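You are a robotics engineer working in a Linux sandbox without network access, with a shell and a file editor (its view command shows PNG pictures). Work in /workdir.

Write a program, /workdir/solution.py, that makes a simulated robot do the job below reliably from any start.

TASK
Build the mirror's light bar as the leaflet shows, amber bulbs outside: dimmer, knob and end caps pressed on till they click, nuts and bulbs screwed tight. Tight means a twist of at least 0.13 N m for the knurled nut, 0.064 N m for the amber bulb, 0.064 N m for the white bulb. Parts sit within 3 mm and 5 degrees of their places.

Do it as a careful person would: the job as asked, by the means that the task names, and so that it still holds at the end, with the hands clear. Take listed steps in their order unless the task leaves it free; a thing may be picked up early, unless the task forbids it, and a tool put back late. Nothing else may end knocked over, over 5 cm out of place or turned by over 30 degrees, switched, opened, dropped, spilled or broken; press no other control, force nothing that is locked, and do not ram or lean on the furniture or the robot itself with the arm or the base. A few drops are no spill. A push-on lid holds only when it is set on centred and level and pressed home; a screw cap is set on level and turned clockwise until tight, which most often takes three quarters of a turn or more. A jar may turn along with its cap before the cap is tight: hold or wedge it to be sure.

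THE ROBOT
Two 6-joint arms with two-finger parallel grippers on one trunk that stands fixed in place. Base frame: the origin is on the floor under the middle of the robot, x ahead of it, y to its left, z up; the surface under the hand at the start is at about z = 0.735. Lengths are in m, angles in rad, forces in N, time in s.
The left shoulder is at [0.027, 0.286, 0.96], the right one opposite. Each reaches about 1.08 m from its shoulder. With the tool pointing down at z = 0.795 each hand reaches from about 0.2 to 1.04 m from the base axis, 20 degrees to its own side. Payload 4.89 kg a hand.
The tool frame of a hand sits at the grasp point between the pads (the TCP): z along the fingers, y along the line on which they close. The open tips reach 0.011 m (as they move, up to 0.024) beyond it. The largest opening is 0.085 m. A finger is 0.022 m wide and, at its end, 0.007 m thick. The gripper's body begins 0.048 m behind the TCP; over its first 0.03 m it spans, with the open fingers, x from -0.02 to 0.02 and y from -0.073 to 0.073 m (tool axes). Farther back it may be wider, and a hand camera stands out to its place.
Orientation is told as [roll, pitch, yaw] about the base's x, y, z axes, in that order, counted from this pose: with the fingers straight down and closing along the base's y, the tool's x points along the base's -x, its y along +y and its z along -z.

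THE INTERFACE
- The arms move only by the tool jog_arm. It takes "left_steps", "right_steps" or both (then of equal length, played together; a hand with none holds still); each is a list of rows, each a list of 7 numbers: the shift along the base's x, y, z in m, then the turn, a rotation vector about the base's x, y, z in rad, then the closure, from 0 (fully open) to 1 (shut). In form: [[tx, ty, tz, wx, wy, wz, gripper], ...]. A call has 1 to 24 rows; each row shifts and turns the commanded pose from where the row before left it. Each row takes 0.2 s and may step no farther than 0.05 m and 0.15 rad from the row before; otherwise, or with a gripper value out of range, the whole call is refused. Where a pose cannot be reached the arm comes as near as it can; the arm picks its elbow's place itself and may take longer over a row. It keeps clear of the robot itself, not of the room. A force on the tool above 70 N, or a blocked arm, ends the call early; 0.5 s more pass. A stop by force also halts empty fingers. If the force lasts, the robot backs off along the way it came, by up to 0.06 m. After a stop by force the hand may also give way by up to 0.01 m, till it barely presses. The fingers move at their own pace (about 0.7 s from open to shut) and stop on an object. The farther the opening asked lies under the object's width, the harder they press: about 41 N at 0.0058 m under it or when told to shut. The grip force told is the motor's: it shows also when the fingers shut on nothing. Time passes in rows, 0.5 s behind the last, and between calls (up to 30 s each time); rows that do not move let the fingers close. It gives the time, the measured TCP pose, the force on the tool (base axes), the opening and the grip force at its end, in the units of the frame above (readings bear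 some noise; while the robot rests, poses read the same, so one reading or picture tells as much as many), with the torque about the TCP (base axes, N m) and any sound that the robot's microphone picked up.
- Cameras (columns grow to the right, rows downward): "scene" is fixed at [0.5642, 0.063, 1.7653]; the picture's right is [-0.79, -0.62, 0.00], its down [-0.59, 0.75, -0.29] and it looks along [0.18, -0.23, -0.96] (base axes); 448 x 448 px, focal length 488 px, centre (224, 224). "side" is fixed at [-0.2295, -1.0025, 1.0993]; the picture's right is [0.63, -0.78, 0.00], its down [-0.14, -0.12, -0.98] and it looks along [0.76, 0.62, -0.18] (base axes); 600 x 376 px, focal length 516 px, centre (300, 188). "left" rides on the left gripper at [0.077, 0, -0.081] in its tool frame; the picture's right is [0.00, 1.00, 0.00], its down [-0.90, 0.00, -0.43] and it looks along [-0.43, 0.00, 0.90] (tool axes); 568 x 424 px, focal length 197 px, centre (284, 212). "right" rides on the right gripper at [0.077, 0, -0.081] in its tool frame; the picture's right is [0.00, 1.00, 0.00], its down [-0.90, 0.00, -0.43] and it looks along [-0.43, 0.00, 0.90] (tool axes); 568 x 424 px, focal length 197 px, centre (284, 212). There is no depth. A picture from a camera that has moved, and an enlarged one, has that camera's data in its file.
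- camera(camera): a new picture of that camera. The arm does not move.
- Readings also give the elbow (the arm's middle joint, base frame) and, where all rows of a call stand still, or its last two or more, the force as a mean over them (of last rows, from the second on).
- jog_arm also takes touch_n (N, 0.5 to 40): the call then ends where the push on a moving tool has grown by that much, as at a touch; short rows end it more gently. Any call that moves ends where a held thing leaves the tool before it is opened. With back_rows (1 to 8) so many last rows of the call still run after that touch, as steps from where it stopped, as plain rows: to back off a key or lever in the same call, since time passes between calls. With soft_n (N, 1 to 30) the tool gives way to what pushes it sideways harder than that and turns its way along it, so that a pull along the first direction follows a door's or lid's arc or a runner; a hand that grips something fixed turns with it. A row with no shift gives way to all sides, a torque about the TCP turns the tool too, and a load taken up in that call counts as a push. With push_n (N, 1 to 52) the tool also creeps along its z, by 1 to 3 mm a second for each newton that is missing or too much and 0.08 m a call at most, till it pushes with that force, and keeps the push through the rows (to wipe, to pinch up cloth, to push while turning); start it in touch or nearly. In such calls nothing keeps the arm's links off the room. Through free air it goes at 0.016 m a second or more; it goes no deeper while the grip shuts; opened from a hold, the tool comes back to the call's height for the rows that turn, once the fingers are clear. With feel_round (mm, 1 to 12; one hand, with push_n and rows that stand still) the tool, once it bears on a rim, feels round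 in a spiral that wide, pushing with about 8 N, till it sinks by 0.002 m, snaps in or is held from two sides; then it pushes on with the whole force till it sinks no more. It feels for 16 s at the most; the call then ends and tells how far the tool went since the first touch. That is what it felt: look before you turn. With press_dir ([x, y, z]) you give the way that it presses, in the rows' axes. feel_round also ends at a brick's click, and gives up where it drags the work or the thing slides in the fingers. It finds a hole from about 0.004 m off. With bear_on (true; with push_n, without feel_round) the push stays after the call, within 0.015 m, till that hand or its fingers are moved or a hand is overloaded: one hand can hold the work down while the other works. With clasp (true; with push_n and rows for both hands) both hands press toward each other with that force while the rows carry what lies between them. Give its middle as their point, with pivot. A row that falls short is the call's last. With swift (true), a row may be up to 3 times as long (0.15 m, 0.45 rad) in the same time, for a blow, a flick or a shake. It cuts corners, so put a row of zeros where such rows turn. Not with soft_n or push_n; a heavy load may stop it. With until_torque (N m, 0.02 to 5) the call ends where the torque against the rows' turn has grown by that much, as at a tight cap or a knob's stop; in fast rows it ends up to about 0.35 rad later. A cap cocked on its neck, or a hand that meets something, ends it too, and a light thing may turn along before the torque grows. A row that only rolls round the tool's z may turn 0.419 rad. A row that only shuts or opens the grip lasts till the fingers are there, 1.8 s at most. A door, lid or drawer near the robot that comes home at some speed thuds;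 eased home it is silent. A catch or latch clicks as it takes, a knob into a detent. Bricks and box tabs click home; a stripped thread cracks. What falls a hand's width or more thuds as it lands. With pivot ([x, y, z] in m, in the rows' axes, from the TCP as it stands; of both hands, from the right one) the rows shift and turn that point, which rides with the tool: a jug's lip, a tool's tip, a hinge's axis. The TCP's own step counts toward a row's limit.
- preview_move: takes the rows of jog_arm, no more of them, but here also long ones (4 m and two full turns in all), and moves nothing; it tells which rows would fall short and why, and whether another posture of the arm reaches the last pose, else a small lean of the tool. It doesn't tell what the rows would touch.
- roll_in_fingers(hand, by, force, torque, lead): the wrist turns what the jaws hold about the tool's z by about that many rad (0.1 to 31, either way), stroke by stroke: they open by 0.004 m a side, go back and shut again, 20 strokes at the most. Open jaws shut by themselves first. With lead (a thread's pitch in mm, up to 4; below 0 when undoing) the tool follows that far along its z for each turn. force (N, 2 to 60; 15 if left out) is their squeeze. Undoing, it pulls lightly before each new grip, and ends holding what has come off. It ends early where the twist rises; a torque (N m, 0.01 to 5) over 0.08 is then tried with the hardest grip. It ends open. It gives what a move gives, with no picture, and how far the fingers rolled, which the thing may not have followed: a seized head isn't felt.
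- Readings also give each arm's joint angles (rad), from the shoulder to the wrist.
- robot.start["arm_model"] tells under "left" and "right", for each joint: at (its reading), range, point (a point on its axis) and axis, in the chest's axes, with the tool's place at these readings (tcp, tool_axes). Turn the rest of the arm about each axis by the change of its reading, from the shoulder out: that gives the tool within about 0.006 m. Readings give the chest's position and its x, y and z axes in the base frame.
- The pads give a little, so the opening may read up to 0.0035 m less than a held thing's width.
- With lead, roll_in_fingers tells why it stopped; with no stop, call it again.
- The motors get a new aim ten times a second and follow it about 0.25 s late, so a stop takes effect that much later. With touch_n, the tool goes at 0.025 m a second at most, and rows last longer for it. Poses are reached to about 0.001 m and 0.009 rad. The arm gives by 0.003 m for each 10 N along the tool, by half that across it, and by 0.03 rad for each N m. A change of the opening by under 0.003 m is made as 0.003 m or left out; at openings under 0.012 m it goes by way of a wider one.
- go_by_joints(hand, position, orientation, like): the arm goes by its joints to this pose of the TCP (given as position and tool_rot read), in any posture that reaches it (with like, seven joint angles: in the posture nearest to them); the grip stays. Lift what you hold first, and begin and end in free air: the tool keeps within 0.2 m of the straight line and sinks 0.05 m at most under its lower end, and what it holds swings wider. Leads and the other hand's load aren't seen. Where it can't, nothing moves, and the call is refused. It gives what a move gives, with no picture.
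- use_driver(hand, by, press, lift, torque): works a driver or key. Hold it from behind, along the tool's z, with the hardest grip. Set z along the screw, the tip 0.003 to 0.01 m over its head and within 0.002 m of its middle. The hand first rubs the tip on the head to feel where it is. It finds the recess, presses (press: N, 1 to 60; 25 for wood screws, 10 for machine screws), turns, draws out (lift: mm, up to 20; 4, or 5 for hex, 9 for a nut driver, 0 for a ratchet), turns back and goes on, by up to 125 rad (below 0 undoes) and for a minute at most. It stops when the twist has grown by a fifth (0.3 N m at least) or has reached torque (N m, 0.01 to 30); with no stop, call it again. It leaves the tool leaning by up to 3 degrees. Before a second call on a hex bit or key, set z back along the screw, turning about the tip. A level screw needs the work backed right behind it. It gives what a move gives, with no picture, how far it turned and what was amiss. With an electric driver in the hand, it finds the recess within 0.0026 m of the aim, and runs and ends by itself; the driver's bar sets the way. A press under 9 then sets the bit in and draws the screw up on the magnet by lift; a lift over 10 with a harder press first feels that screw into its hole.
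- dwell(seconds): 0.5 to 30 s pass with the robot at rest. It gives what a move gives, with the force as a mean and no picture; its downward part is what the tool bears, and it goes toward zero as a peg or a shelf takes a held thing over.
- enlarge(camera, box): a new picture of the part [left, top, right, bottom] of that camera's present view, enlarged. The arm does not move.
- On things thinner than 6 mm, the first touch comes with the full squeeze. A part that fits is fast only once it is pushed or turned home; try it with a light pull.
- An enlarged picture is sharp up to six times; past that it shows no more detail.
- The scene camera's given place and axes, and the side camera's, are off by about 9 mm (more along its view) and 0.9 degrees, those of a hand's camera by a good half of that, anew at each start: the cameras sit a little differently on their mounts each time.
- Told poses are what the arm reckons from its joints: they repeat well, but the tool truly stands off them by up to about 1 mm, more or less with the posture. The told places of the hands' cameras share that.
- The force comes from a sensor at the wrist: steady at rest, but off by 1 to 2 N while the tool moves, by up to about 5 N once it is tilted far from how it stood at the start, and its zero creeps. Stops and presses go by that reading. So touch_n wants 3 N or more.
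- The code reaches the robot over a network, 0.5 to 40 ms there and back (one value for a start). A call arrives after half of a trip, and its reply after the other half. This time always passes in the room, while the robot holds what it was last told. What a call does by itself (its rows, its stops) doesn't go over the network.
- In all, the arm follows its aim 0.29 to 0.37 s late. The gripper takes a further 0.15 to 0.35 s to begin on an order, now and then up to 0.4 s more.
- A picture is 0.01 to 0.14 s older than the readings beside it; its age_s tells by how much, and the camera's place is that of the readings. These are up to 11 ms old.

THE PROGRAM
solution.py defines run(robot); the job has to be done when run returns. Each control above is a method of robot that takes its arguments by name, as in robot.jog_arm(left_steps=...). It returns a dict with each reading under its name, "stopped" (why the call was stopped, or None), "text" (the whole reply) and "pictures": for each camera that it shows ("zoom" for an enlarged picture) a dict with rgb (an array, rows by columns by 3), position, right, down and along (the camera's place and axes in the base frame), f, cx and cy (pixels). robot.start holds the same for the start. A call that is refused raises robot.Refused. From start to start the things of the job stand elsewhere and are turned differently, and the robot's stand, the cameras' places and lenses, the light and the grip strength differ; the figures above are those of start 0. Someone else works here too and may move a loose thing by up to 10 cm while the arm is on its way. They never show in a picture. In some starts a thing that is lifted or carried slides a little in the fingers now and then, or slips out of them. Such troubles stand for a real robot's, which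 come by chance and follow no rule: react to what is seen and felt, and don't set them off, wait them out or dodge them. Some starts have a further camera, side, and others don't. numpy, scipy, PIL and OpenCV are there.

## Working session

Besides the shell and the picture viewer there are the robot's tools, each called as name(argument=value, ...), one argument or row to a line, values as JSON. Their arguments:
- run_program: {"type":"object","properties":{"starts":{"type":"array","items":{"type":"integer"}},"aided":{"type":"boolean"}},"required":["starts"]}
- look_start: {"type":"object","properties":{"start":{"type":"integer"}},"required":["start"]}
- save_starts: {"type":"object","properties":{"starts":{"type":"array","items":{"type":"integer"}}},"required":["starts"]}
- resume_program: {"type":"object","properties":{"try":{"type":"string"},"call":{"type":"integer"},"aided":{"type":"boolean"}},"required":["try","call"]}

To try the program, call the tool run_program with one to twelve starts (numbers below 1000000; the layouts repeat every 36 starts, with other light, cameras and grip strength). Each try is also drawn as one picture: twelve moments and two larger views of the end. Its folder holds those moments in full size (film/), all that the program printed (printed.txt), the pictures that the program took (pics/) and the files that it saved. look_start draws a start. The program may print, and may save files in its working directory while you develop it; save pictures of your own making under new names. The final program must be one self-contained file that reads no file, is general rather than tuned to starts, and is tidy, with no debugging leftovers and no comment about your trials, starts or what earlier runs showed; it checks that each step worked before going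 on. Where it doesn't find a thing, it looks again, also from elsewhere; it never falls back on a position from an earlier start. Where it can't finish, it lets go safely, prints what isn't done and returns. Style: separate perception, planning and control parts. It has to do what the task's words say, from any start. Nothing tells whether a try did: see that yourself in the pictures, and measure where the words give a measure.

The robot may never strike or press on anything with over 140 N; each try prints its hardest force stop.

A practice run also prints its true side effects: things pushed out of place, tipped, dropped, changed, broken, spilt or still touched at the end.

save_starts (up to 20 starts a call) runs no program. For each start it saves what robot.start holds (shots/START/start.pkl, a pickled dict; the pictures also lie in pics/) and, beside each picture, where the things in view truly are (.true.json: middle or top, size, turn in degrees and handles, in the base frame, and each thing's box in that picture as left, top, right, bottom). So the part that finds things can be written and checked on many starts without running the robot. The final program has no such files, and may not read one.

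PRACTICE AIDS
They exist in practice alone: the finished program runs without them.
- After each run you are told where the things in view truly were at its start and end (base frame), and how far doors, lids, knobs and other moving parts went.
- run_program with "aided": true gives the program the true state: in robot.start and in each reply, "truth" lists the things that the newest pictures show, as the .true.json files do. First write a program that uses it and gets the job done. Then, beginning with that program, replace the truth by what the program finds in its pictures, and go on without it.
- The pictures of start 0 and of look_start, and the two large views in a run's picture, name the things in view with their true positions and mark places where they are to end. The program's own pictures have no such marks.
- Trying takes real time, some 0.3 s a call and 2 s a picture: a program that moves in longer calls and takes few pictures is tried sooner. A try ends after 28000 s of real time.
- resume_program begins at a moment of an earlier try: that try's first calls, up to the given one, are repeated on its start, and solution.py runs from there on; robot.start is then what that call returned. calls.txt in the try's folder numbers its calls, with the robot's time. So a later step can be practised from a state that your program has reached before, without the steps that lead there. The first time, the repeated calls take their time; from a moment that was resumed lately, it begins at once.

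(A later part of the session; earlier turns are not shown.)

```bash
cd /workdir && cat src/22_find.py src/24_parts.py
```

```text
class Grid:
    """A patch of the bench in square cells, rows along x and columns along y."""

    def __init__(self, low, high, cell=0.002):
        self.low, self.cell = np.array(low[:2], float), cell
        xs, ys = (np.arange(a, b, cell) for a, b in zip(low[:2], high[:2]))
        self.xy = np.stack(np.meshgrid(xs, ys, indexing="ij"), -1)
        self.shape = self.xy.shape[:2]

    def index(self, points):
        cells = np.round((np.asarray(points)[..., :2] - self.low) / self.cell).astype(int)
        return tuple(np.clip(cells[..., k], 0, self.shape[k] - 1) for k in (0, 1))

    def pixels(self, view, z):
        camera = view.camera
        across = (self.xy[:, :1, :1] - camera[0, 3]) * camera[0, :3] + (z - camera[2, 3]) * camera[2, :3]
        along = (self.xy[:1, :, 1:] - camera[1, 3]) * camera[1, :3]
        return view.pixels(across.astype(np.float32) + along.astype(np.float32)).astype(np.float32)

    def footprint(self, points):
        mask = np.zeros(self.shape, np.uint8)
        hull = cv2.convexHull(((points[:, 1::-1] - self.low[::-1]) / self.cell).astype(np.float32))
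        cv2.fillConvexPoly(mask, np.round(hull * 16).astype(np.int32), 1, shift=4)
        return mask > 0

    def kernel(self, test, reach):
        """An averaging filter over the cells, at (x, y) in mm from its middle, that pass the test."""
        span = np.arange(-int(reach * MM / self.cell) - 1, int(reach * MM / self.cell) + 2) * self.cell / MM
        mask = test(*np.meshgrid(span, span, indexing="ij")).astype(np.float32)
        return mask / mask.sum()

    def annulus(self, inner, outer):
        return self.kernel(lambda x, y: (np.hypot(x, y) >= inner) & (np.hypot(x, y) <= outer), outer)

    def peaks(self, score, least, apart, count):
        """Cells where a score has its highest local tops."""
        size = 2 * int(apart / self.cell) + 1
        cells = np.argwhere((score >= cv2.dilate(score, np.ones((size, size)))) & (score > least))
        return [tuple(c) for c in sorted(cells, key=lambda c: -score[tuple(c)])[:count]]


BENCH = Grid((0.36, -0.9), (1.26, 0.6))
WITHIN_REACH = np.linalg.norm(BENCH.xy, axis=-1) < 1.3


def correlate(image, kernel):
    return cv2.filter2D(image, -1, kernel, borderType=cv2.BORDER_REPLICATE)


def flat(xy, yaw=0.0, height=0.0):
    return pose((xy[0], xy[1], TABLE + height), turn(UP * yaw))


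# For the long parts: the places and the height of their holes, and the radii of a hole's core and of its rim.
HOLE_ROWS = {"rail": (SOCKETS, SOCKET_TOP - 1, 5, (9.5, 12)),
             "cover": (SOCKETS, COVER_HEIGHT - 1, 11, (17, 23)),
             "rack": (RACK_HOLES, RACK_TOP, 5, (10, 16))}


def hole_contrast(view, kind, grid):
    """How much each cell looks like one of a long part's dark holes."""
    _, height, core, rim = HOLE_ROWS[kind]
    pixels = grid.pixels(view, TABLE + height * MM)
    ink = -np.log(view.sample(view.smooth.min(2), pixels) + 40)
    seen = view.sample(np.ones_like(view.clear), pixels, nearest=True)
    ring = correlate(ink, grid.annulus(*rim))
    uneven = np.sqrt(np.maximum(correlate(ink * ink, grid.annulus(*rim)) - ring ** 2, 0))
    return (correlate(ink, grid.annulus(0, core)) - ring - 0.7 * uneven) * cv2.erode(seen, np.ones((11, 11)))


def hole_rows(view, kind):
    """Guesses (contrast, pose) at a long part, from a row of dark holes in one picture; two of them may be hidden."""
    places = np.array(HOLE_ROWS[kind][0]) * MM
    score = hole_contrast(view, kind, BENCH)
    loose = np.clip(cv2.dilate(score, np.ones((3, 3))), 0, 0.8)
    guesses = []
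    for a, b in itertools.combinations([BENCH.xy[spot] for spot in BENCH.peaks(score, 0.3, 0.012, 30)], 2):
        for first, last in itertools.combinations(places, 2):
            along = (b - a) / (last - first)
            if abs(np.linalg.norm(along) - 1) < 0.06:
                holes = a + (places - first)[:, None] * along
                guesses.append((loose[BENCH.index(holes)].sum(), flat(holes.mean(0), heading(along * np.sign(along[1])))))
    return guesses


def fit_on_bench(views, shape, guess, reaches, sigmas=(0.01, 0.01, 0.0003, 1e-5, 1e-5, 0.1), others=()):
    """Refine a pose among other solids, in turns about the base's axes. Gives the pose and the fit."""
    def placed(x):
        return pose(guess[:3, 3] + x[:3], turn(x[3:]) @ guess[:3, :3])

    points, back = apply(guess, shape.points), inverse(guess)
    fit = fit_edges([Sighting(view, shape, lambda x, to_camera=inverse(view.camera): to_camera @ placed(x),
                              [solid.moved(back) for solid in view.around(points, others)])
                     for view in views], sigmas, np.array(reaches) * MM)
    return placed(fit.x), fit


def long_part_guesses(views, kind):
    """Pairs of a pose and the view that suggests it, the likeliest first."""
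    guesses = sorted(((*guess, view) for view in views for guess in hole_rows(view, kind)), key=lambda g: -g[0])
    return [guess[1:] for guess in guesses]


def find_rail(views, shape):
    """The rail's rough pose, or None. Each picture is taken by itself, so the cameras need no calibration."""
    for guess, view in long_part_guesses(views, "rail")[:60]:
        place, fit = fit_on_bench([view], shape, guess, (6, 3, 2, 1.5), (0.01, 0.01, 0.005, 0.01, 0.01, 0.05))
        if fit.support > 0.7 and fit.count > 100:
            return flat(place[:2, 3], heading(place[:, 0]))
    return None


@dataclass(eq=False)
class Thing:
    kind: str
    pose: np.ndarray
    merit: float = 1.0  # how well the pictures agree with it
    evidence: float = 0.0  # how strongly they speak against its being the other way up

    @property
    def shape(self):
        return SHAPES[self.kind]

    @property
    def middle(self):
        return apply(self.pose, self.shape.middle)

    @property
    def points(self):
        return apply(self.pose, self.shape.points)

    @property
    def samples(self):
        """A few points all around it."""
        return self.points[::max(len(self.points) // 30, 1)]

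    @property
    def upright(self):
        return self.pose[2, 2] > 0.9

    @property
    def propped(self):
        """Whether it rests on something else than the bare bench alone."""
        rests = [resting(self.kind, roll)[2, 2] for roll, _, _ in RESTS.get(self.kind, [(0, 0, 0)])]
        return self.points[:, 2].min() > TABLE + 0.004 or np.abs(np.abs(rests) - abs(self.pose[2, 2])).min() > 0.1

    def solids(self, tone=None):
        return self.shape.at(self.pose, tone)

    def overlaps(self, other):
        """Whether one of the two has its middle, or much of its main piece, within the other's main piece."""
        def inside(a, b):
            points = apply(inverse(b.pose) @ a.pose, (a.shape.solids[0].points + a.shape.middle) / 2)
            planes = b.shape.solids[0].planes
            return np.mean(np.all(points @ planes[:, :3].T + planes[:, 3] < 0, 1)) > 0.15
        return inside(self, other) or inside(other, self)


def lattice(xs, ys, zs):
    return np.array(list(itertools.product(xs, ys, zs))) * MM


def bulb_marks(tint):
    return [(tint, lathe([(14, 4), (8, 12)], count=10), 1), ("white", lathe([(5, -20), (4, -32)], count=6), 0.6)]


# Points within each kind of part, with the tint that pictures show there and its weight; below 0: they don't show it.
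MARKS = {
    "cover": [("bare", lattice(np.linspace(-180, 180, 19), (-20, 20), (20,)), -1)],
    "rack": [("wood", lattice(np.linspace(-144, 144, 19), (-14, 14), (22,)), 1)],
    "dimmer": [("green", lattice((-17, -8, 0, 8, 17), (-9, 0, 9), (4, 9, 14)), 1)],
    "cap": [("black", lattice((-24, -12, 0, 12, 24), (-4, 4), (5, 14, 23)), 1)],
    "nut": [("brass", lathe([(5, 4), (5, 10)], count=8), 1)],
    "knob": [("black", lathe([(8, 4), (8, 12)], count=8), 1)],
    "sleeve": [("black", lathe([(14.5, 7), (14.5, 15)], count=12), 1)],
    "rosette": [("brass", circle(18.8, 6, count=20), 1), ("brass", circle(4, 5, count=6), -0.7)],
    "amber bulb": bulb_marks("amber"),
    "white bulb": bulb_marks("white"),
}


def resting(kind, roll):
    """A part's pose on the bench, with its middle over the origin, when it is rolled about its own x axis."""
    axes, shape = turn(EX * roll), SHAPES[kind]
    return pose(np.r_[-(axes @ shape.middle)[:2], -(shape.points @ axes.T)[:, 2].min()], axes)


# How each kind may rest on the bench: the roll, the number of headings to try over a full turn, and how likely it is.
RESTS = {
    "dimmer": [(90 * DEG, 24, 1.0), (0, 24, 0.95)],
    "cap": [(90 * DEG, 24, 1.0), (0, 24, 1.0)],
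    "nut": [(0, 1, 1.0), (90 * DEG, 12, 0.85)],
    "knob": [(0, 1, 1.0), (90 * DEG, 12, 0.85)],
    "sleeve": [(0, 1, 1.0), (90 * DEG, 24, 0.9)],
    "rosette": [(0, 1, 1.0), (180 * DEG, 1, 0.95)],
    "amber bulb": [(90 * DEG - BULB_LEAN, 24, 1.0)],
    "white bulb": [(90 * DEG - BULB_LEAN, 24, 1.0)],
}


def tint_map(masks, tint, height):
    """Where all of some views show a tint in their masked pixels, on a level plane over the bench."""
    lack, count = np.zeros((2, *BENCH.shape), np.float32)
    for view, mask in masks.items():
        pixels = BENCH.pixels(view, TABLE + height)
        seen = view.sample(mask, pixels, nearest=True)
        lack += (1 - view.tint(tint, pixels)) ** 2 * seen
        count += seen
    return (1 - np.sqrt(lack / np.maximum(count, 1))) * (count > 0)


def cap_pairs(views):
    """Guesses at the rail's pose from two black patches as far apart as its end caps."""
    black = tint_map({view: view.clear for view in views}, "black", COVER_TOP * MM)
    patches = correlate(black, BENCH.annulus(0, 29)) - correlate(black, BENCH.annulus(32, 38))
    spots = [BENCH.xy[cell] for cell in BENCH.peaks(patches * WITHIN_REACH, 0.15, 0.02, 30)]
    return [flat((a + b) / 2, heading((b - a) * np.sign(b[1] - a[1]))) for a, b in itertools.combinations(spots, 2)
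            if abs(np.linalg.norm(b - a) - np.ptp(CAP_PLACES) * MM) < 0.02]


def stencil(points):
    """A filter that takes the mean over some places around a cell."""
    cells = np.round(points[:, :2] / BENCH.cell).astype(int)
    reach = np.abs(cells).max()
    kernel = np.zeros((2 * reach + 1,) * 2, np.float32)
    np.add.at(kernel, tuple((cells + reach).T), 1 / len(cells))
    return kernel


def guess_parts(masks, kind):
    """Guesses at parts of a kind: where their tints fill their footprint, but not its surroundings."""
    guesses = []
    for roll, headings, likely in RESTS[kind]:
        rest = resting(kind, roll)
        height = apply(rest, SHAPES[kind].middle)[2]
        maps = {tint: tint_map(masks, tint, height) for tint in {mark[0] for mark in MARKS[kind]}}
        rim, outward = silhouette(apply(rest, SHAPES[kind].solids[0].points), lambda points: points[:, :2], 0.004)
        marks = [(tint, apply(rest, points), weight) for tint, points, weight in MARKS[kind]]
        marks.append((marks[0][0], rim + 0.007 * np.c_[outward, 0 * rim[:, 0]], -sum(max(m[2], 0) for m in marks)))
        best, yaws = np.zeros((2, *BENCH.shape), np.float32)
        for yaw in np.arange(headings) * 2 * np.pi / headings:
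            score = sum(weight * correlate(maps[tint], stencil(points @ turn(UP * yaw).T)) for tint, points, weight in marks)
            yaws[score > best] = yaw
            best = np.maximum(best, score)
        for cell in BENCH.peaks(best * WITHIN_REACH, 0.15, 0.012, 40):
            for reverse in (0, np.pi) if kind == "dimmer" and roll else (0,):
                guesses.append(Thing(kind, flat(BENCH.xy[cell], yaws[cell] + reverse) @ rest, likely))
    return guesses


def settle(views, guess, turns, shifts):
    """For each turn of a guess about its middle, the shift where its outline has the most contrast; the best first."""
    about, views, scored = pose(guess.middle), best_views(views, guess, 4), []
    for axes in turns:
        place, score = about @ pose(axes=axes) @ inverse(about) @ guess.pose, np.zeros(len(shifts))
        for view in views:
            points, normals, tones = visible_outline(view, guess.shape, inverse(view.camera) @ place, [])
            if len(points):
                pixels = view.project(apply(place, points)[:, None] + shifts)
                step = normals[:, None] * max(0.002 * view.scale(guess.middle), 2)
                score += np.clip(view.ink(pixels - step, tones) - view.ink(pixels + step, tones), 0, 0.3).mean(0)
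        scored.append((score.max(), shifted(place, shifts[score.argmax()])))
    return [Thing(guess.kind, place) for _, place in sorted(scored, key=lambda pair: -pair[0])]


def settle_on_bench(views, guess):
    yaws = (0,) if guess.upright and guess.kind not in ("cap", "dimmer") else np.arange(-3, 4) * 14 * DEG
    return settle(views, guess, [turn(UP * yaw) for yaw in yaws], lattice(range(-12, 13, 2), range(-12, 13, 2), (0,)))[0]


def purity(views, thing, others):
    """How well the pictures show a part's tints where it stands (0 to 1); None where no picture shows the place."""
    shares = []
    for view in views:
        hiding, eye = view.around(thing.points, others), view.camera[:3, 3]
        share, facing = 1.0, unit(eye - thing.middle) @ thing.pose[:3, 2]
        second_hidden = abs(facing) < 0.5 if thing.kind == "rosette" else thing.upright  # its hole, or a bulb's neck
        for tint, points, weight in MARKS[thing.kind][:1 if second_hidden else 2]:
            points = apply(thing.pose, points)
            seen = view.shows(points)
            for solid in hiding:
                seen &= solid.entry(eye, points, 0.001) > 0.97
            if seen.mean() < 0.5:
                break
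            alike = (tint, "glare") if tint == "brass" and weight > 0 else (tint,)  # brass may mirror a lamp
            found = np.max([view.tint(name, view.project(points[seen])) for name in alike], 0).mean()
            share *= 1 - abs(weight) * (1 - found if weight > 0 else found)
        else:
            shares.append(share)
    return float(np.median(shares)) if shares else None


def best_views(views, thing, count):
    """The nearest views that show all or most of a part."""
    shown = {view: view.shows(thing.points[::5]).mean() for view in views}
    return sorted((view for view in views if shown[view] > 0.65),
                  key=lambda view: -view.scale(thing.middle) * shown[view] ** 4)[:count]


# How far a part may be from a guess (shifts, then turns) when it rests on the bench, and when something props it up.
ON_BENCH = (0.005, 0.005, 0.0003, 1e-5, 1e-5, 0.2)
PROPPED = (0.005, 0.005, 0.003, 0.15, 0.15, 0.3)


def refit_part(views, guess, others, sigmas=ON_BENCH):
    """A part fitted to the pictures from a guess; its merit tells how well edges and tints agree with it."""
    views = best_views(views, guess, 6)
    if not views:
        return replace(guess, merit=0.0)
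    place, fit = fit_on_bench(views, guess.shape, guess.pose, (4, 3, 2, 1.5), sigmas, others)
    pure = purity(views, Thing(guess.kind, place), others) or 0
    return replace(guess, pose=place, merit=fit.support * np.sqrt(pure) * (1 - 0.25 / len(views) ** 2))


def refit_around(views, guess, others, sigmas=ON_BENCH):
    """Like refit_part; but a weak fit may have caught on a wrong edge, so it is also tried from a little to each side."""
    best = refit_part(views, guess, others, sigmas)
    for distance in (3, 7):
        if 0.2 < best.merit < 0.65:
            shifts = circle(distance, 0, count=4) @ turn(UP * heading(best.pose[:, 0])).T
            tries = [refit_part(views, replace(best, pose=shifted(best.pose, shift)), others, sigmas) for shift in shifts]
            best = max([best] + tries, key=lambda thing: thing.merit + 0.05 * (thing is best))
    return best


# Black parts that only their holes tell top from bottom: the holes' places, and the half spans of the faces, in mm.
HOLED_FACES = {"cap": ((-17, 17), (25, 5)), "knob": ((0,), (7, 7))}


def hole_evidence(view, thing, others):
    """Above 0 if the picture shows holes in a part's bottom face, below 0 if it shows that face plain."""
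    places, (long, short) = HOLED_FACES[thing.kind]
    face, eye = apply(thing.pose, lattice(range(-long, long + 1, 2), range(-short, short + 1, 2), (0,))), view.camera[:3, 3]
    facing = unit(eye - face.mean(0)) @ -thing.pose[:3, 2]
    hidden = any((solid.entry(eye, face, 0.001) < 0.99).any() for solid in view.around(face, others))
    if facing < 0.25 or hidden or not view.shows(face).all():
        return 0.0
    light, shifts = view.smooth.mean(2), lattice(range(-3, 4), range(-3, 4), (0,))[:, None]

    def ring(radius, x):
        return view.sample(light, view.project(apply(thing.pose, circle(radius, 0, x, count=16) + shifts)))

    ratio = np.mean([ring(1.5, x).mean(1) / np.maximum(np.percentile(ring(6, x), 30, axis=1), 1) for x in places], 0).min()
    return (1 - 2 * ramp(ratio, 0.65, 0.95)) * ramp(facing * view.scale(thing.middle), 200, 700)


def dome_evidence(view, thing):
    """Above 0 if the picture shows a rosette's top face domed, below 0 if it shows that face evenly shaded and flat."""
    facing = unit(view.camera[:3, 3] - thing.middle) @ thing.pose[:3, 2]
    if facing < 0.6 or not view.shows(thing.samples).all():
        return 0.0
    light = np.log(view.smooth[..., :2].mean(2) + 10)
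    rings = [view.sample(light, view.project(apply(thing.pose, circle(r, 9, count=24)))) for r in (17, 18.8, 20.6)]
    return (2 * ramp(np.percentile(np.ptp(rings, axis=0), 65), 0.05, 0.15) - 1) * ramp(facing * view.scale(thing.middle), 500, 1000)


def right_way_up(views, thing, others):
    """A part, turned over if all pictures so far speak for that."""
    over = replace(thing, pose=thing.pose @ pose(2 * thing.shape.middle, turn(EX * np.pi)))
    evidence = thing.evidence
    if thing.kind in HOLED_FACES:
        evidence += sum(hole_evidence(view, thing, others) - hole_evidence(view, over, others) for view in views)
    elif thing.kind == "rosette":
        evidence += sum(dome_evidence(view, thing) - dome_evidence(view, over) for view in views)
    return replace(over, evidence=-evidence) if evidence < -0.1 else replace(thing, evidence=evidence)


def refit_nearby(view, thing, others):
    """A known part in a new picture. If it fits poorly where it was, it may have been nudged or have rolled."""
    if thing.kind == "cover":
        place, fit = fit_on_bench([view], thing.shape, thing.pose, (5, 3, 2, 1.2), others=others)
        return Thing(thing.kind, place, (fit.support - 0.1) * (fit.count > 40))
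    best = refit_around([view], thing, others)
    if best.merit < 0.5 and best_views([view], thing, 1):
        moved = refit_around([view], replace(thing, pose=settle_on_bench([view], thing).pose), others)
        best = moved if moved.merit > max(best.merit + 0.12, 0.4) else best
    return right_way_up([view], best, others)


def find_long_part(views, kind, others):
    """The cover or the rack among other solids, or None."""
    guesses, fitted = [], []
    for guess, view in long_part_guesses(views, kind):
        if len(guesses) < 10 and all(gap(guess, other) > 0.02 for other in guesses):
            if (purity([view], Thing(kind, guess), others) or 0) > 0.5:
                guesses.append(guess)
    for guess in guesses:
        place, fit = fit_on_bench(views, SHAPES[kind], guess, (6, 3, 2, 1.5), others=others)
        if fit.support > 0.35:
            fitted.append(Thing(kind, place, fit.support * (purity(views, Thing(kind, place), others) or 0) ** 2))
    return max(fitted, key=lambda thing: thing.merit, default=None)


def find_parts(views, wanted, known):
    """The best matches to the wanted parts (a list of kinds) that stand apart from the known things."""
    others = [solid for thing in known for solid in thing.solids()]
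    masks = {view: view.beside(others) for view in views}
    guesses = [guess for kind in set(wanted) for guess in guess_parts(masks, kind)]
    guesses += [Thing(kind, rack.pose @ pose((x * MM, 0, RACK_TOP * MM + 0.04)))
                for rack in known if rack.kind == "rack" for x in RACK_HOLES for kind in set(wanted) if "bulb" in kind]
    fitted = []
    for guess in guesses:
        if not any(map(guess.overlaps, known)) and (purity(best_views(views, guess, 6), guess, others) or 0) > 0.2:
            settled = settle_on_bench(views, guess)
            for sigmas, likely in [(ON_BENCH, 1.0)] + [(PROPPED, 0.85)] * ("bulb" in guess.kind):
                fitted.append(refit_around(views, settled, others, sigmas))
                fitted[-1].merit *= likely * guess.merit
    found, wanted = [], list(wanted)
    for thing in sorted(fitted, key=lambda thing: -thing.merit):
        if thing.merit > 0.4 and thing.kind in wanted and not any(map(thing.overlaps, found + known)):
            found.append(right_way_up(views, thing, others))
            wanted.remove(thing.kind)
    return found


def blobs(views, kind, screens):
    """Points over the bench where, beside some solids, all pictures show a patch of a part's tint and size."""
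    masks, heights = {view: view.beside(screens) for view in views}, np.arange(8, 100, 6) * MM
    radius = np.ptp(SHAPES[kind].solids[0].points, axis=0).max() / 2 / MM
    patch, around = BENCH.annulus(0, radius), BENCH.annulus(radius + 4, radius + 10)
    maps = (tint_map(masks, MARKS[kind][0][0], height) for height in heights)
    scores = np.dstack([correlate(tints, patch) - correlate(tints, around) for tints in maps])
    cells = BENCH.peaks(scores.max(2) * WITHIN_REACH, 0.12, 0.02, 6)
    return [np.r_[BENCH.xy[cell], TABLE + heights[scores[cell].argmax()]] for cell in cells]


def find_stray(views, kind, known):
    """A part that has come to rest in any pose, on the bench or on the known things; or None."""
    alike = [thing for thing in known if thing.kind in MARKS and MARKS[thing.kind][0][0] == MARKS[kind][0][0]]
    others = [solid for thing in known for solid in thing.solids()]
    turns, shifts = Rotation.random(300, random_state=0).as_matrix(), lattice(*[range(-9, 10, 3)] * 3)
    fitted = []
    for point in blobs(views, kind, others) + blobs(views, kind, [solid for thing in alike for solid in thing.solids()]):
        guesses = settle(views, Thing(kind, pose(point - SHAPES[kind].middle)), turns, shifts)[:5]
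        best = max((refit_part(views, guess, others, PROPPED) for guess in guesses), key=lambda thing: thing.merit)
        fitted.append(refit_around(views, best, others, PROPPED))
    fitted = [thing for thing in fitted if thing.merit > 0.45 and not any(map(thing.overlaps, alike))]
    return right_way_up(views, max(fitted, key=lambda thing: thing.merit), others) if fitted else None


def fit_held(view, kind, held):
    """Refine the pose of a part in the tool's frame: it may slide along the pads, most of all downward. Gives the fit too."""
    shape, down, wobble = SHAPES[kind], -view.tool[2, :3], (0.01, 0.03, 0.01)
    pivot = pose(apply(held, shape.middle), turn(EY * np.arctan2(down[0], down[2])))
    if "bulb" in kind:  # it swivels on its globe, and in the hand's shade its white may look dark
        pivot[:3, 3], wobble = held[:3, 3], (0.05, 0.04, 0.05)
        shape = Shape([solid.moved(pose(), YELLOW if solid.tone == YELLOW else DARK_OR_PALE) for solid in shape.solids])
    fingers = [Solid(points).moved(inverse(held)) for points in gripper_pieces(view.opening)[:6]]
    to_camera = inverse(view.mounts[view.hand])

    def placed(x):
        return pivot @ nudge(x) @ inverse(pivot) @ held

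    fit = fit_edges([Sighting(view, shape, lambda x: to_camera @ placed(x), fingers, in_hand=True)],
                    (0.0008, 0.0005, 0.004, *wobble), np.array([3, 2, 1.2, 1]) * MM)
    return placed(fit.x), fit


def find_held(view, kind, held):
    """Like fit_held; but a bulb that fits poorly is also sought swivelled in any way that leaves its neck in sight."""
    first = fit_held(view, kind, held)
    if "bulb" not in kind or first[1].support > 0.7:
        return first
    swivels = [turn(turn(UP * yaw) @ EX * angle * DEG) for angle in (12, 24, 36, 50) for yaw in YAWS[::3]]
    others = [fit_held(view, kind, held @ pose(axes=axes)) for axes in swivels]
    sight = unit((held - view.mounts[view.hand])[:3, 3])
    return max([first] + [pair for pair in others if abs(pair[0][:3, 2] @ sight) < 0.75],
               key=lambda pair: pair[1].support * pair[1].count * (1.4 if pair is first else 1))


def find_on_axis(views, kind, place, top, others):
    """A part that stands at a place, or up to `top` above it; its merit is the share of its outline that shows there."""
    fitted = []
    for height in np.arange(0, top + 0.002, 0.004):
        found, fit = fit_on_bench(views, SHAPES[kind], shifted(place, height * UP), (2.5, 1.5, 1.2),
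                                  (0.001, 0.001, 0.001, 0.02, 0.02, 0.01), others)
        fitted.append(Thing(kind, found, fit.support * (fit.count > 15) - 3 * height))
    return max(fitted, key=lambda thing: thing.merit)
```

```bash
cd /workdir && cat src/26_calibrate.py src/28_scene.py src/40_arm.py src/42_space.py
```

```text
def socket_sightings(view, rail):
    """Pairs of a socket's mouth on the rail and the pixel where a dark hole shows near its expected place."""
    for x in SOCKETS:
        mouth = np.array([x, 0, SOCKET_TOP - 1]) * MM
        near = Grid(apply(rail, mouth) - 0.036, apply(rail, mouth) + 0.036, 0.001)
        for spot in near.peaks(hole_contrast(view, "rail", near), 0.2, 0.1, 1):
            yield mouth, view.project(np.r_[near.xy[spot], TABLE + mouth[2]])


def aim_camera(views, rail):
    """Correct one camera's mount roughly, so that the sockets' mouths agree among its views. Gives the rail's pose."""
    mounts, hand = views[0].mounts, views[0].hand
    sigmas = np.array([0.006] * 3 + [0.01] * 3 + [0.01, 0.01, 0.0002, 0.02])
    mouths = [(view, *pair) for view in views for pair in socket_sightings(view, rail)]

    def misses(x):
        mount, place = mounts[hand] @ nudge(x * sigmas), slid(rail, (x * sigmas)[6:])
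        return np.concatenate([x] + [(view.pixels(apply(inverse(view.tool @ mount) @ place, mouth)) - pixel) / 2
                                     for view, mouth, pixel in mouths])

    x = least_squares(misses, np.zeros(len(sigmas)), loss="soft_l1").x * sigmas
    mounts[hand] = mounts[hand] @ nudge(x)
    return slid(rail, x[6:])


def calibrate(views, things, reaches):
    """Fit the cameras' mounts and the poses of some long parts to the edges in all views. Gives the fit's support."""
    mounts = views[0].mounts

    def mount(x, hand):
        return mounts[hand] @ nudge(x[6 * HANDS.index(hand):])

    def place(x, k):
        return slid(things[k].pose, x[12 + 4 * k:])

    sightings = [Sighting(view, thing.shape, lambda x, v=view, k=k: inverse(v.tool @ mount(x, v.hand)) @ place(x, k),
                          things[0].shape.at(inverse(thing.pose) @ things[0].pose) if k else ())
                 for view in views for k, thing in enumerate(things)]
    fit = fit_edges(sightings, ([0.005] * 3 + [0.01] * 3) * 2 + [0.01, 0.01, 0.0002, 0.02] * len(things),
                    np.array(reaches) * MM)
    mounts.update({hand: mount(fit.x, hand) for hand in {view.hand for view in views}})
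    for k, thing in enumerate(things):
        thing.pose = place(fit.x, k)
    return fit.support


def morph(image, operation, size):
    """Open or close a map with a disc of some cells across."""
    return cv2.morphologyEx(image.astype(np.uint8), operation, cv2.getStructuringElement(cv2.MORPH_ELLIPSE, (size, size))) > 0


def distance_to(cells):
    """For each cell of a map, how many cells away the nearest of some cells is."""
    return cv2.distanceTransform((~cells).astype(np.uint8), cv2.DIST_L2, 5)


def bare_bench(view, free):
    """Pixels of the bench's colour in wide smooth stretches; tape, and known things outside a mask, join these up."""
    shade, tinted, tape = np.log(view.smooth + 10), view.tints["bare"] > 128, view.tints["tape"] > 128
    slope = np.hypot(cv2.Sobel(shade, -1, 1, 0), cv2.Sobel(shade, -1, 0, 1)).max(2) / 8
    even = morph(tinted & free & (slope < max(3.5 * np.median(np.r_[slope[tinted & free], 0]), 0.03)), cv2.MORPH_OPEN, 3)
    joining = morph(view.clear, cv2.MORPH_ERODE, 9) & ~free | morph(morph(tape, cv2.MORPH_OPEN, 3), cv2.MORPH_DILATE, 7)
    count, stretch = cv2.connectedComponents((even | joining).astype(np.uint8), connectivity=4)
    wide = np.bincount(stretch[even], minlength=count) > 0.04 * free.size
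    return morph(wide[stretch], cv2.MORPH_DILATE, 11) & (tinted | tape) & free


def map_bench(views, solids):
    """Two maps: the heights of whatever stands on the bench besides some known solids, and where the bench is firm."""
    free = {view: morph(view.beside(solids), cv2.MORPH_ERODE, 7) for view in views}
    masks = {view: np.dstack([mask, bare_bench(view, mask)]).astype(np.uint8) for view, mask in free.items()}

    def tally(height, slant=np.inf):
        """For each cell, how many views show it, and how many of them show the bare bench there."""
        counts = np.zeros((*BENCH.shape, 2), np.uint8)
        for view, mask in masks.items():
            eye = view.camera[:3, 3]
            steep = eye[0] - BENCH.xy[..., :1] < slant * (eye[2] - TABLE)
            counts += view.sample(mask, BENCH.pixels(view, TABLE + height), nearest=True) * steep
        return counts[..., 0], counts[..., 1]

    def covered(height):
        seen, bare = tally(height)
        return (seen > 0) & (bare < np.clip(0.3 * seen, 0.7, 1.5))

    def massive(cells):
        return binary_fill_holes(morph(morph(cells, cv2.MORPH_OPEN, 5), cv2.MORPH_CLOSE, 15))

    seen, bare = tally(0, slant=0.8)
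    open_bench = morph(bare > 0.7 * np.maximum(seen, 1), cv2.MORPH_OPEN, 9)
    front = np.where(open_bench.any(0), open_bench.argmax(0), BENCH.shape[0])
    on_bench = np.arange(BENCH.shape[0])[:, None] >= grey_opening(front, size=121, mode="nearest") + 2
    marked = on_bench & covered(0)
    standing, heights = massive(marked), np.zeros(BENCH.shape, np.float32)
    for level in np.array([6, 12, 20, 30, 42, 56, 72, 90, 115, 145, 180]) * MM:
        heights[standing] = level
        standing &= massive(covered(level) & standing)
    widths = 2 * BENCH.cell * cv2.dilate(distance_to(heights == 0), np.ones((81, 81)))
    heights = np.minimum(heights, 1.15 * widths)  # what stands firmly is hardly taller than it is wide
    return heights, on_bench & ~morph(marked, cv2.MORPH_CLOSE, 25)


class Scene:
    """What is known of the bench: the rail with the parts built on, the loose things and the clutter around them."""

    def __init__(self):
        self.rail = None
        self.built = []
        self.loose = []
        self.clutter = np.full(BENCH.shape, 0.11, np.float32)
        self.firm = np.zeros(BENCH.shape, bool)
        self.wary = True  # whether the clutter is taken to be as high as it could be, or only as high as is likely

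    @property
    def assembly(self):
        """The rail and the built parts, whose poses are kept in the rail's frame."""
        if self.rail is None:
            return []
        return [Thing("rail", self.rail)] + [Thing(part.kind, self.rail @ part.pose) for part in self.built]

    @property
    def rail_shape(self):
        """The rail with the built parts. Those that sit with some play only hide it; their edges are not used."""
        solids = list(SHAPES["rail"].solids)
        for part in self.built:
            sunk = shifted(part.pose, -0.004 * UP) if part.kind == "sleeve" else part.pose  # the socket shows inside it
            solids += part.shape.at(sunk, PLAIN if part.kind in ("cover", "rosette", "sleeve") else None)
        return Shape(solids, SHAPES["rail"].bores)

    def things(self, without=()):
        return self.assembly + [thing for thing in self.loose if thing not in without]

    def lacking(self, kinds):
        """Those of a list of kinds that the loose things don't supply."""
        return list((Counter(kinds) - Counter(thing.kind for thing in self.loose)).elements())

    def solids(self, without=()):
        return [solid for thing in self.things(without) for solid in thing.solids()]

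    def heights(self, without=(), added=()):
        heights = self.clutter * (1 if self.wary else np.float32(0.62) * (self.clutter > 0.013))
        for solid in self.solids(without) + [solid for thing in added for solid in thing.solids()]:
            cells = BENCH.footprint(solid.points)
            tops = np.clip(solid.top(BENCH.xy[cells]), solid.points[:, 2].min(), solid.points[:, 2].max())
            heights[cells] = np.maximum(heights[cells], tops - TABLE)
        return heights


# ======================================================================================================================
# PLANNING
# ======================================================================================================================

def tool_axes(yaw, tilt=0.0):
    """The tool's axes when it points down, turned by yaw, then tilted about its closing line (camera up: positive)."""
    return turn(UP * yaw) @ DOWN @ turn(EY * tilt)


class Arm:
    """Kinematics of one arm in its usual posture (elbow up). The left arm is the mirror image of the right one."""

    def __init__(self, start, hand):
        model = start["arm_model"][hand]
        self.mirror = np.array([1.0, 1.0 if hand == "right" else -1.0, 1.0])
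        base, shoulder, _, elbow, wrist, bend, flange = np.array(model["point"])
        across, tcp = unit(model["axis"][1]), np.array(model["tcp"])
        self.base = base + start["chest position"]
        self.upper, self.fore = (np.linalg.norm(np.cross(b - a, across)) for a, b in ((shoulder, elbow), (elbow, wrist)))
        self.offset = abs((bend - base) @ across)
        self.link = abs((flange - bend) @ unit(model["axis"][5]))
        self.tool = abs((tcp - bend) @ unit(model["tool_axes"][2]))
        self.limits = np.delete(np.array(model["range"]), 2, 0) + np.array([[0.15, -0.1]] * 5 + [[0.08, -0.08]])
        self.limits[4] = 0.4, np.pi - 0.4

    def wrist(self, tools):
        """For tool poses of any leading shape: the wrist's centre, the base's angle and the axes of the wrist's links."""
        z = tools[..., :3, 2] * self.mirror
        centre = (tools[..., :3, 3] - self.base) * self.mirror - self.tool * z
        swing = np.arctan2(centre[..., 1], centre[..., 0]) - np.arcsin(
            np.minimum(self.offset / np.hypot(centre[..., 0], centre[..., 1]), 1))
        across = np.stack([-np.sin(swing), np.cos(swing), 0 * swing], -1)
        return centre, swing, across, unit(np.cross(z, across))

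    def wrist_skin(self, tools):
        """Points on the underside of the wrist's links."""
        centre, _, across, link = self.wrist(tools)
        middles = np.stack([centre - a * self.link * link - b * self.offset * across
                            for a, b in ((0, 0), (0.5, 0), (1, 0), (1, 0.5), (1, 1))], -2)
        around = 0.055 * unit(np.vstack([circle(1, 0, count=4), circle(1, -1, count=4), -UP]))
        return ((self.base + self.mirror * middles)[..., None, :] + around).reshape(*tools.shape[:-2], -1, 3)

    def solve(self, tools, spare=0.0):
        """Joint angles for tool poses of any leading shape; NaN where a joint would have less travel left than `spare`."""
        x, z = tools[..., :3, 0] * self.mirror, tools[..., :3, 2] * self.mirror
        centre, swing, across, link = self.wrist(tools)
        with np.errstate(invalid="ignore"):
            ahead = np.cross(across, UP)
            wrist = centre - self.link * link
            out, high = np.sum(wrist * ahead, -1), wrist[..., 2]
            elbow = np.arccos((out ** 2 + high ** 2 - self.upper ** 2 - self.fore ** 2) / (2 * self.upper * self.fore))
            lift = np.arctan2(out, high) - np.arctan2(self.fore * np.sin(elbow), self.upper + self.fore * np.cos(elbow))
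            dip = np.arctan2(-link[..., 2], np.sum(link * ahead, -1))
            spin = np.arctan2(-np.sum(x * np.cross(z, link), -1), -np.sum(x * link, -1))
            joints = np.stack([swing, lift, elbow, lift + elbow - dip, np.arccos(np.sum(z * across, -1)), spin], -1)
            inside = np.all((joints >= self.limits[:, 0] + spare) & (joints <= self.limits[:, 1] - spare), -1)
        return np.where(inside[..., None], joints, np.nan)

    def reaches(self, tools):
        return np.isfinite(self.solve(tools)[..., 0])

    def forward(self, joints):
        """The tool's pose at some joint angles."""
        swing, lift, elbow, wrist, bend, spin = joints
        ahead = np.array([np.cos(swing), np.sin(swing), 0])
        across = np.cross(UP, ahead)
        at_elbow = self.upper * (np.sin(lift) * ahead + np.cos(lift) * UP)
        at_wrist = at_elbow + self.fore * (np.sin(lift + elbow) * ahead + np.cos(lift + elbow) * UP)
        dip = lift + elbow - wrist
        link = np.cos(dip) * ahead - np.sin(dip) * UP
        centre = at_wrist + self.offset * across + self.link * link
        z = np.cos(bend) * across + np.sin(bend) * np.cross(across, link)
        x = -np.cos(spin) * link - np.sin(spin) * np.cross(z, link)
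        x, z = x * self.mirror, z * self.mirror
        return pose(self.base + self.mirror * centre + self.tool * z, np.c_[x, np.cross(z, x), z])

    def sweep(self, start, goal, pace=1.0):
        """Tool poses along the straight way in joint space, at most `pace` times a row's step apart."""
        count = 2
        while True:
            shares = np.linspace(0, 1, count + 1)[1:, None]
            tools = [self.forward(q) for q in np.vstack([start, start + shares * (goal - start)])]
            worst = max(max(gap(a, b) / 0.045, np.linalg.norm(turn_vector(b @ inverse(a))) / 0.14)
                        for a, b in zip(tools, tools[1:]))
            if worst <= pace:
                return tools[1:]
            count = int(count * worst / pace) + 1


class Space:
    """How far any point is from the bench and from what stands on it, given a map of heights."""
    LEVELS = np.r_[np.arange(0, 48, 2), np.arange(48, 80, 4), np.arange(80, 140, 10), np.arange(140, 361, 20)] * MM

    def __init__(self, heights):
        self.heights = heights
        self.layers, layer = np.empty((len(self.LEVELS), *BENCH.shape), np.float16), 0.3
        for k, (level, rise) in enumerate(zip(self.LEVELS, np.diff(self.LEVELS, prepend=-0.002))):
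            beside = distance_to(heights > max(level - rise / 2, 0))
            self.layers[k] = layer = np.minimum((beside - 0.5) * BENCH.cell, layer + rise, dtype=np.float32)

    def distance(self, points, bench_weight=1.0):
        """The distance from the bench itself counts `bench_weight` times: it is known best."""
        z = points[..., 2] - TABLE
        level = np.interp(z, self.LEVELS, np.arange(len(self.LEVELS)))
        below = np.minimum(level.astype(int), len(self.LEVELS) - 2)
        i, j = BENCH.index(points)
        low, high = self.layers[below, i, j].astype(float), self.layers[below + 1, i, j]
        return np.minimum(low + (level - below) * (high - low) + np.maximum(z - self.LEVELS[-1], 0), bench_weight * z)

    def clearance(self, arm, tools, body, bench_weight=1.0):
        """For a stack of tool poses, the least distance of the wrist and of a body (points in the tool's frame)."""
        parts = np.array_split(tools, len(tools) // 200 + 1)
        return np.concatenate([self.distance(np.concatenate([apply(part, body), arm.wrist_skin(part)], 1),
                                             bench_weight).min(1) for part in parts])


def raised(arm, tool, height):
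    """A tool pose lifted to a height, and drawn toward the arm's base as far as its reach needs."""
    inward = unit((arm.base - tool[:3, 3]) * (1, 1, 0))
    for drawn in np.arange(0, 0.3, 0.01):
        lifted = shifted(tool, UP * max(height - tool[2, 3], 0) + drawn * inward)
        if arm.reaches(lifted):
            return lifted
    return tool


def plan_route(arm, space, joints, goal, body):
    """Tool poses along the lowest clear way from some joint angles to a goal; a pose comes twice at each corner."""
    start, end = arm.forward(joints), arm.solve(goal)
    if np.isnan(end[0]):
        raise Setback("a place is out of reach")
    ends = space.clearance(arm, np.array([start, goal]), body)
    routes = []
    for height in min(start[2, 3], goal[2, 3]) + np.array([0, 0.03, 0.06, 0.09, 0.13, 0.18, 0.25, 0.33]):
        corners = [arm.solve(raised(arm, tool, height)) for tool in (start, goal) if tool[2, 3] < height - 0.005]
        corners = [joints] + [q for q in corners if np.isfinite(q[0])] + [end]
        route = [tool for a, b in zip(corners, corners[1:]) for tool in arm.sweep(a, b) + [arm.forward(b)]]
        fine = np.array([tool for a, b in zip(corners, corners[1:]) for tool in arm.sweep(a, b, 0.3)])
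        wanted = np.minimum.reduce([np.full(len(fine), 0.022)] + [
            near - 0.003 + 0.3 * np.linalg.norm(fine[:, :2, 3] - tool[:2, 3], axis=1)
            for near, tool in zip(ends, (start, goal))])
        routes.append(((space.clearance(arm, fine, body) - wanted).min(), route))
        if routes[-1][0] >= 0:
            return route
    spare, route = max(routes, key=lambda r: r[0])
    if spare < -0.015:
        raise Setback("no clear way leads there")
    return route


def viewpoint(arm, space, target, choices, distance):
    """The first clear tool pose in reach, with one of the given axes, whose camera has the target in free view."""
    line = np.array([-np.sin(0.27), 0, np.cos(0.27)])
    inward = unit((arm.base - target) * (1, 1, 0))
    tools = np.array([pose(target + share * distance * inward - axes @ (CAMERA_ON_TOOL[:3, 3] + distance * line), axes)
                      for share in (0, 0.15, 0.3, 0.45, 0.6) for axes in choices])
    seen = np.array([apply(inverse(tool @ CAMERA_ON_TOOL), target) for tool in tools])
    across, down = seen[:, 0] / seen[:, 2], seen[:, 1] / seen[:, 2]
    tools = tools[arm.reaches(tools) & (np.abs(across) < 0.7) & (down > -0.65) & (down < 0.15)]
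    tools = tools[space.clearance(arm, tools, gripper_skin(FULL_OPENING)) > 0.015] if len(tools) else tools
    return tools[0] if len(tools) else None


def vantage(arm, space, tool, body, screens, targets):
    """A clear pose near a tool pose, whose camera sees some points past the solids that ride on the tool; or None."""
    x, y, z = tool[:3, :3].T
    shifts = lattice((0, -25, -50, -75, 25), (0, -50, 50, -100, 100), (0, -35, -70, -110)) @ np.array([x, y, z])
    shifts = np.vstack([shifts + up * UP for up in (0, 0.025, 0.06)])
    tools = np.array([shifted(tool, shift) for shift in shifts])
    in_tool = (targets - tools[:, None, :3, 3]) @ tool[:3, :3]
    in_camera = apply(inverse(CAMERA_ON_TOOL), in_tool.reshape(-1, 3))
    across, down = (in_camera[:, :2] / np.maximum(in_camera[:, 2:], 1e-3)).T
    seen = (np.abs(across) < 0.88) & (down > -0.8) & (down < 0.48)
    for solid in screens:
        seen &= solid.entry(CAMERA_ON_TOOL[:3, 3], in_tool.reshape(-1, 3), 0.003) > 1
    sight = unit(apply(tools, CAMERA_ON_TOOL[None, :3, 3]) - targets)
    along = targets + np.array([0.006, 0.012, 0.02, 0.03, 0.045, 0.065, 0.09])[:, None, None, None] * sight
    open_above = np.all(along[..., 2] > TABLE + space.heights[BENCH.index(along)], 0)
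    seen = seen.reshape(len(tools), -1)
    costs = np.linalg.norm(shifts, axis=1) / 0.15 - 3 * seen.mean(1) - 2 * (seen & open_above).mean(1)
    usable = arm.reaches(tools) & (space.clearance(arm, tools, body) > 0.012)
    return tools[usable][costs[usable].argmin()] if usable.any() else None
```

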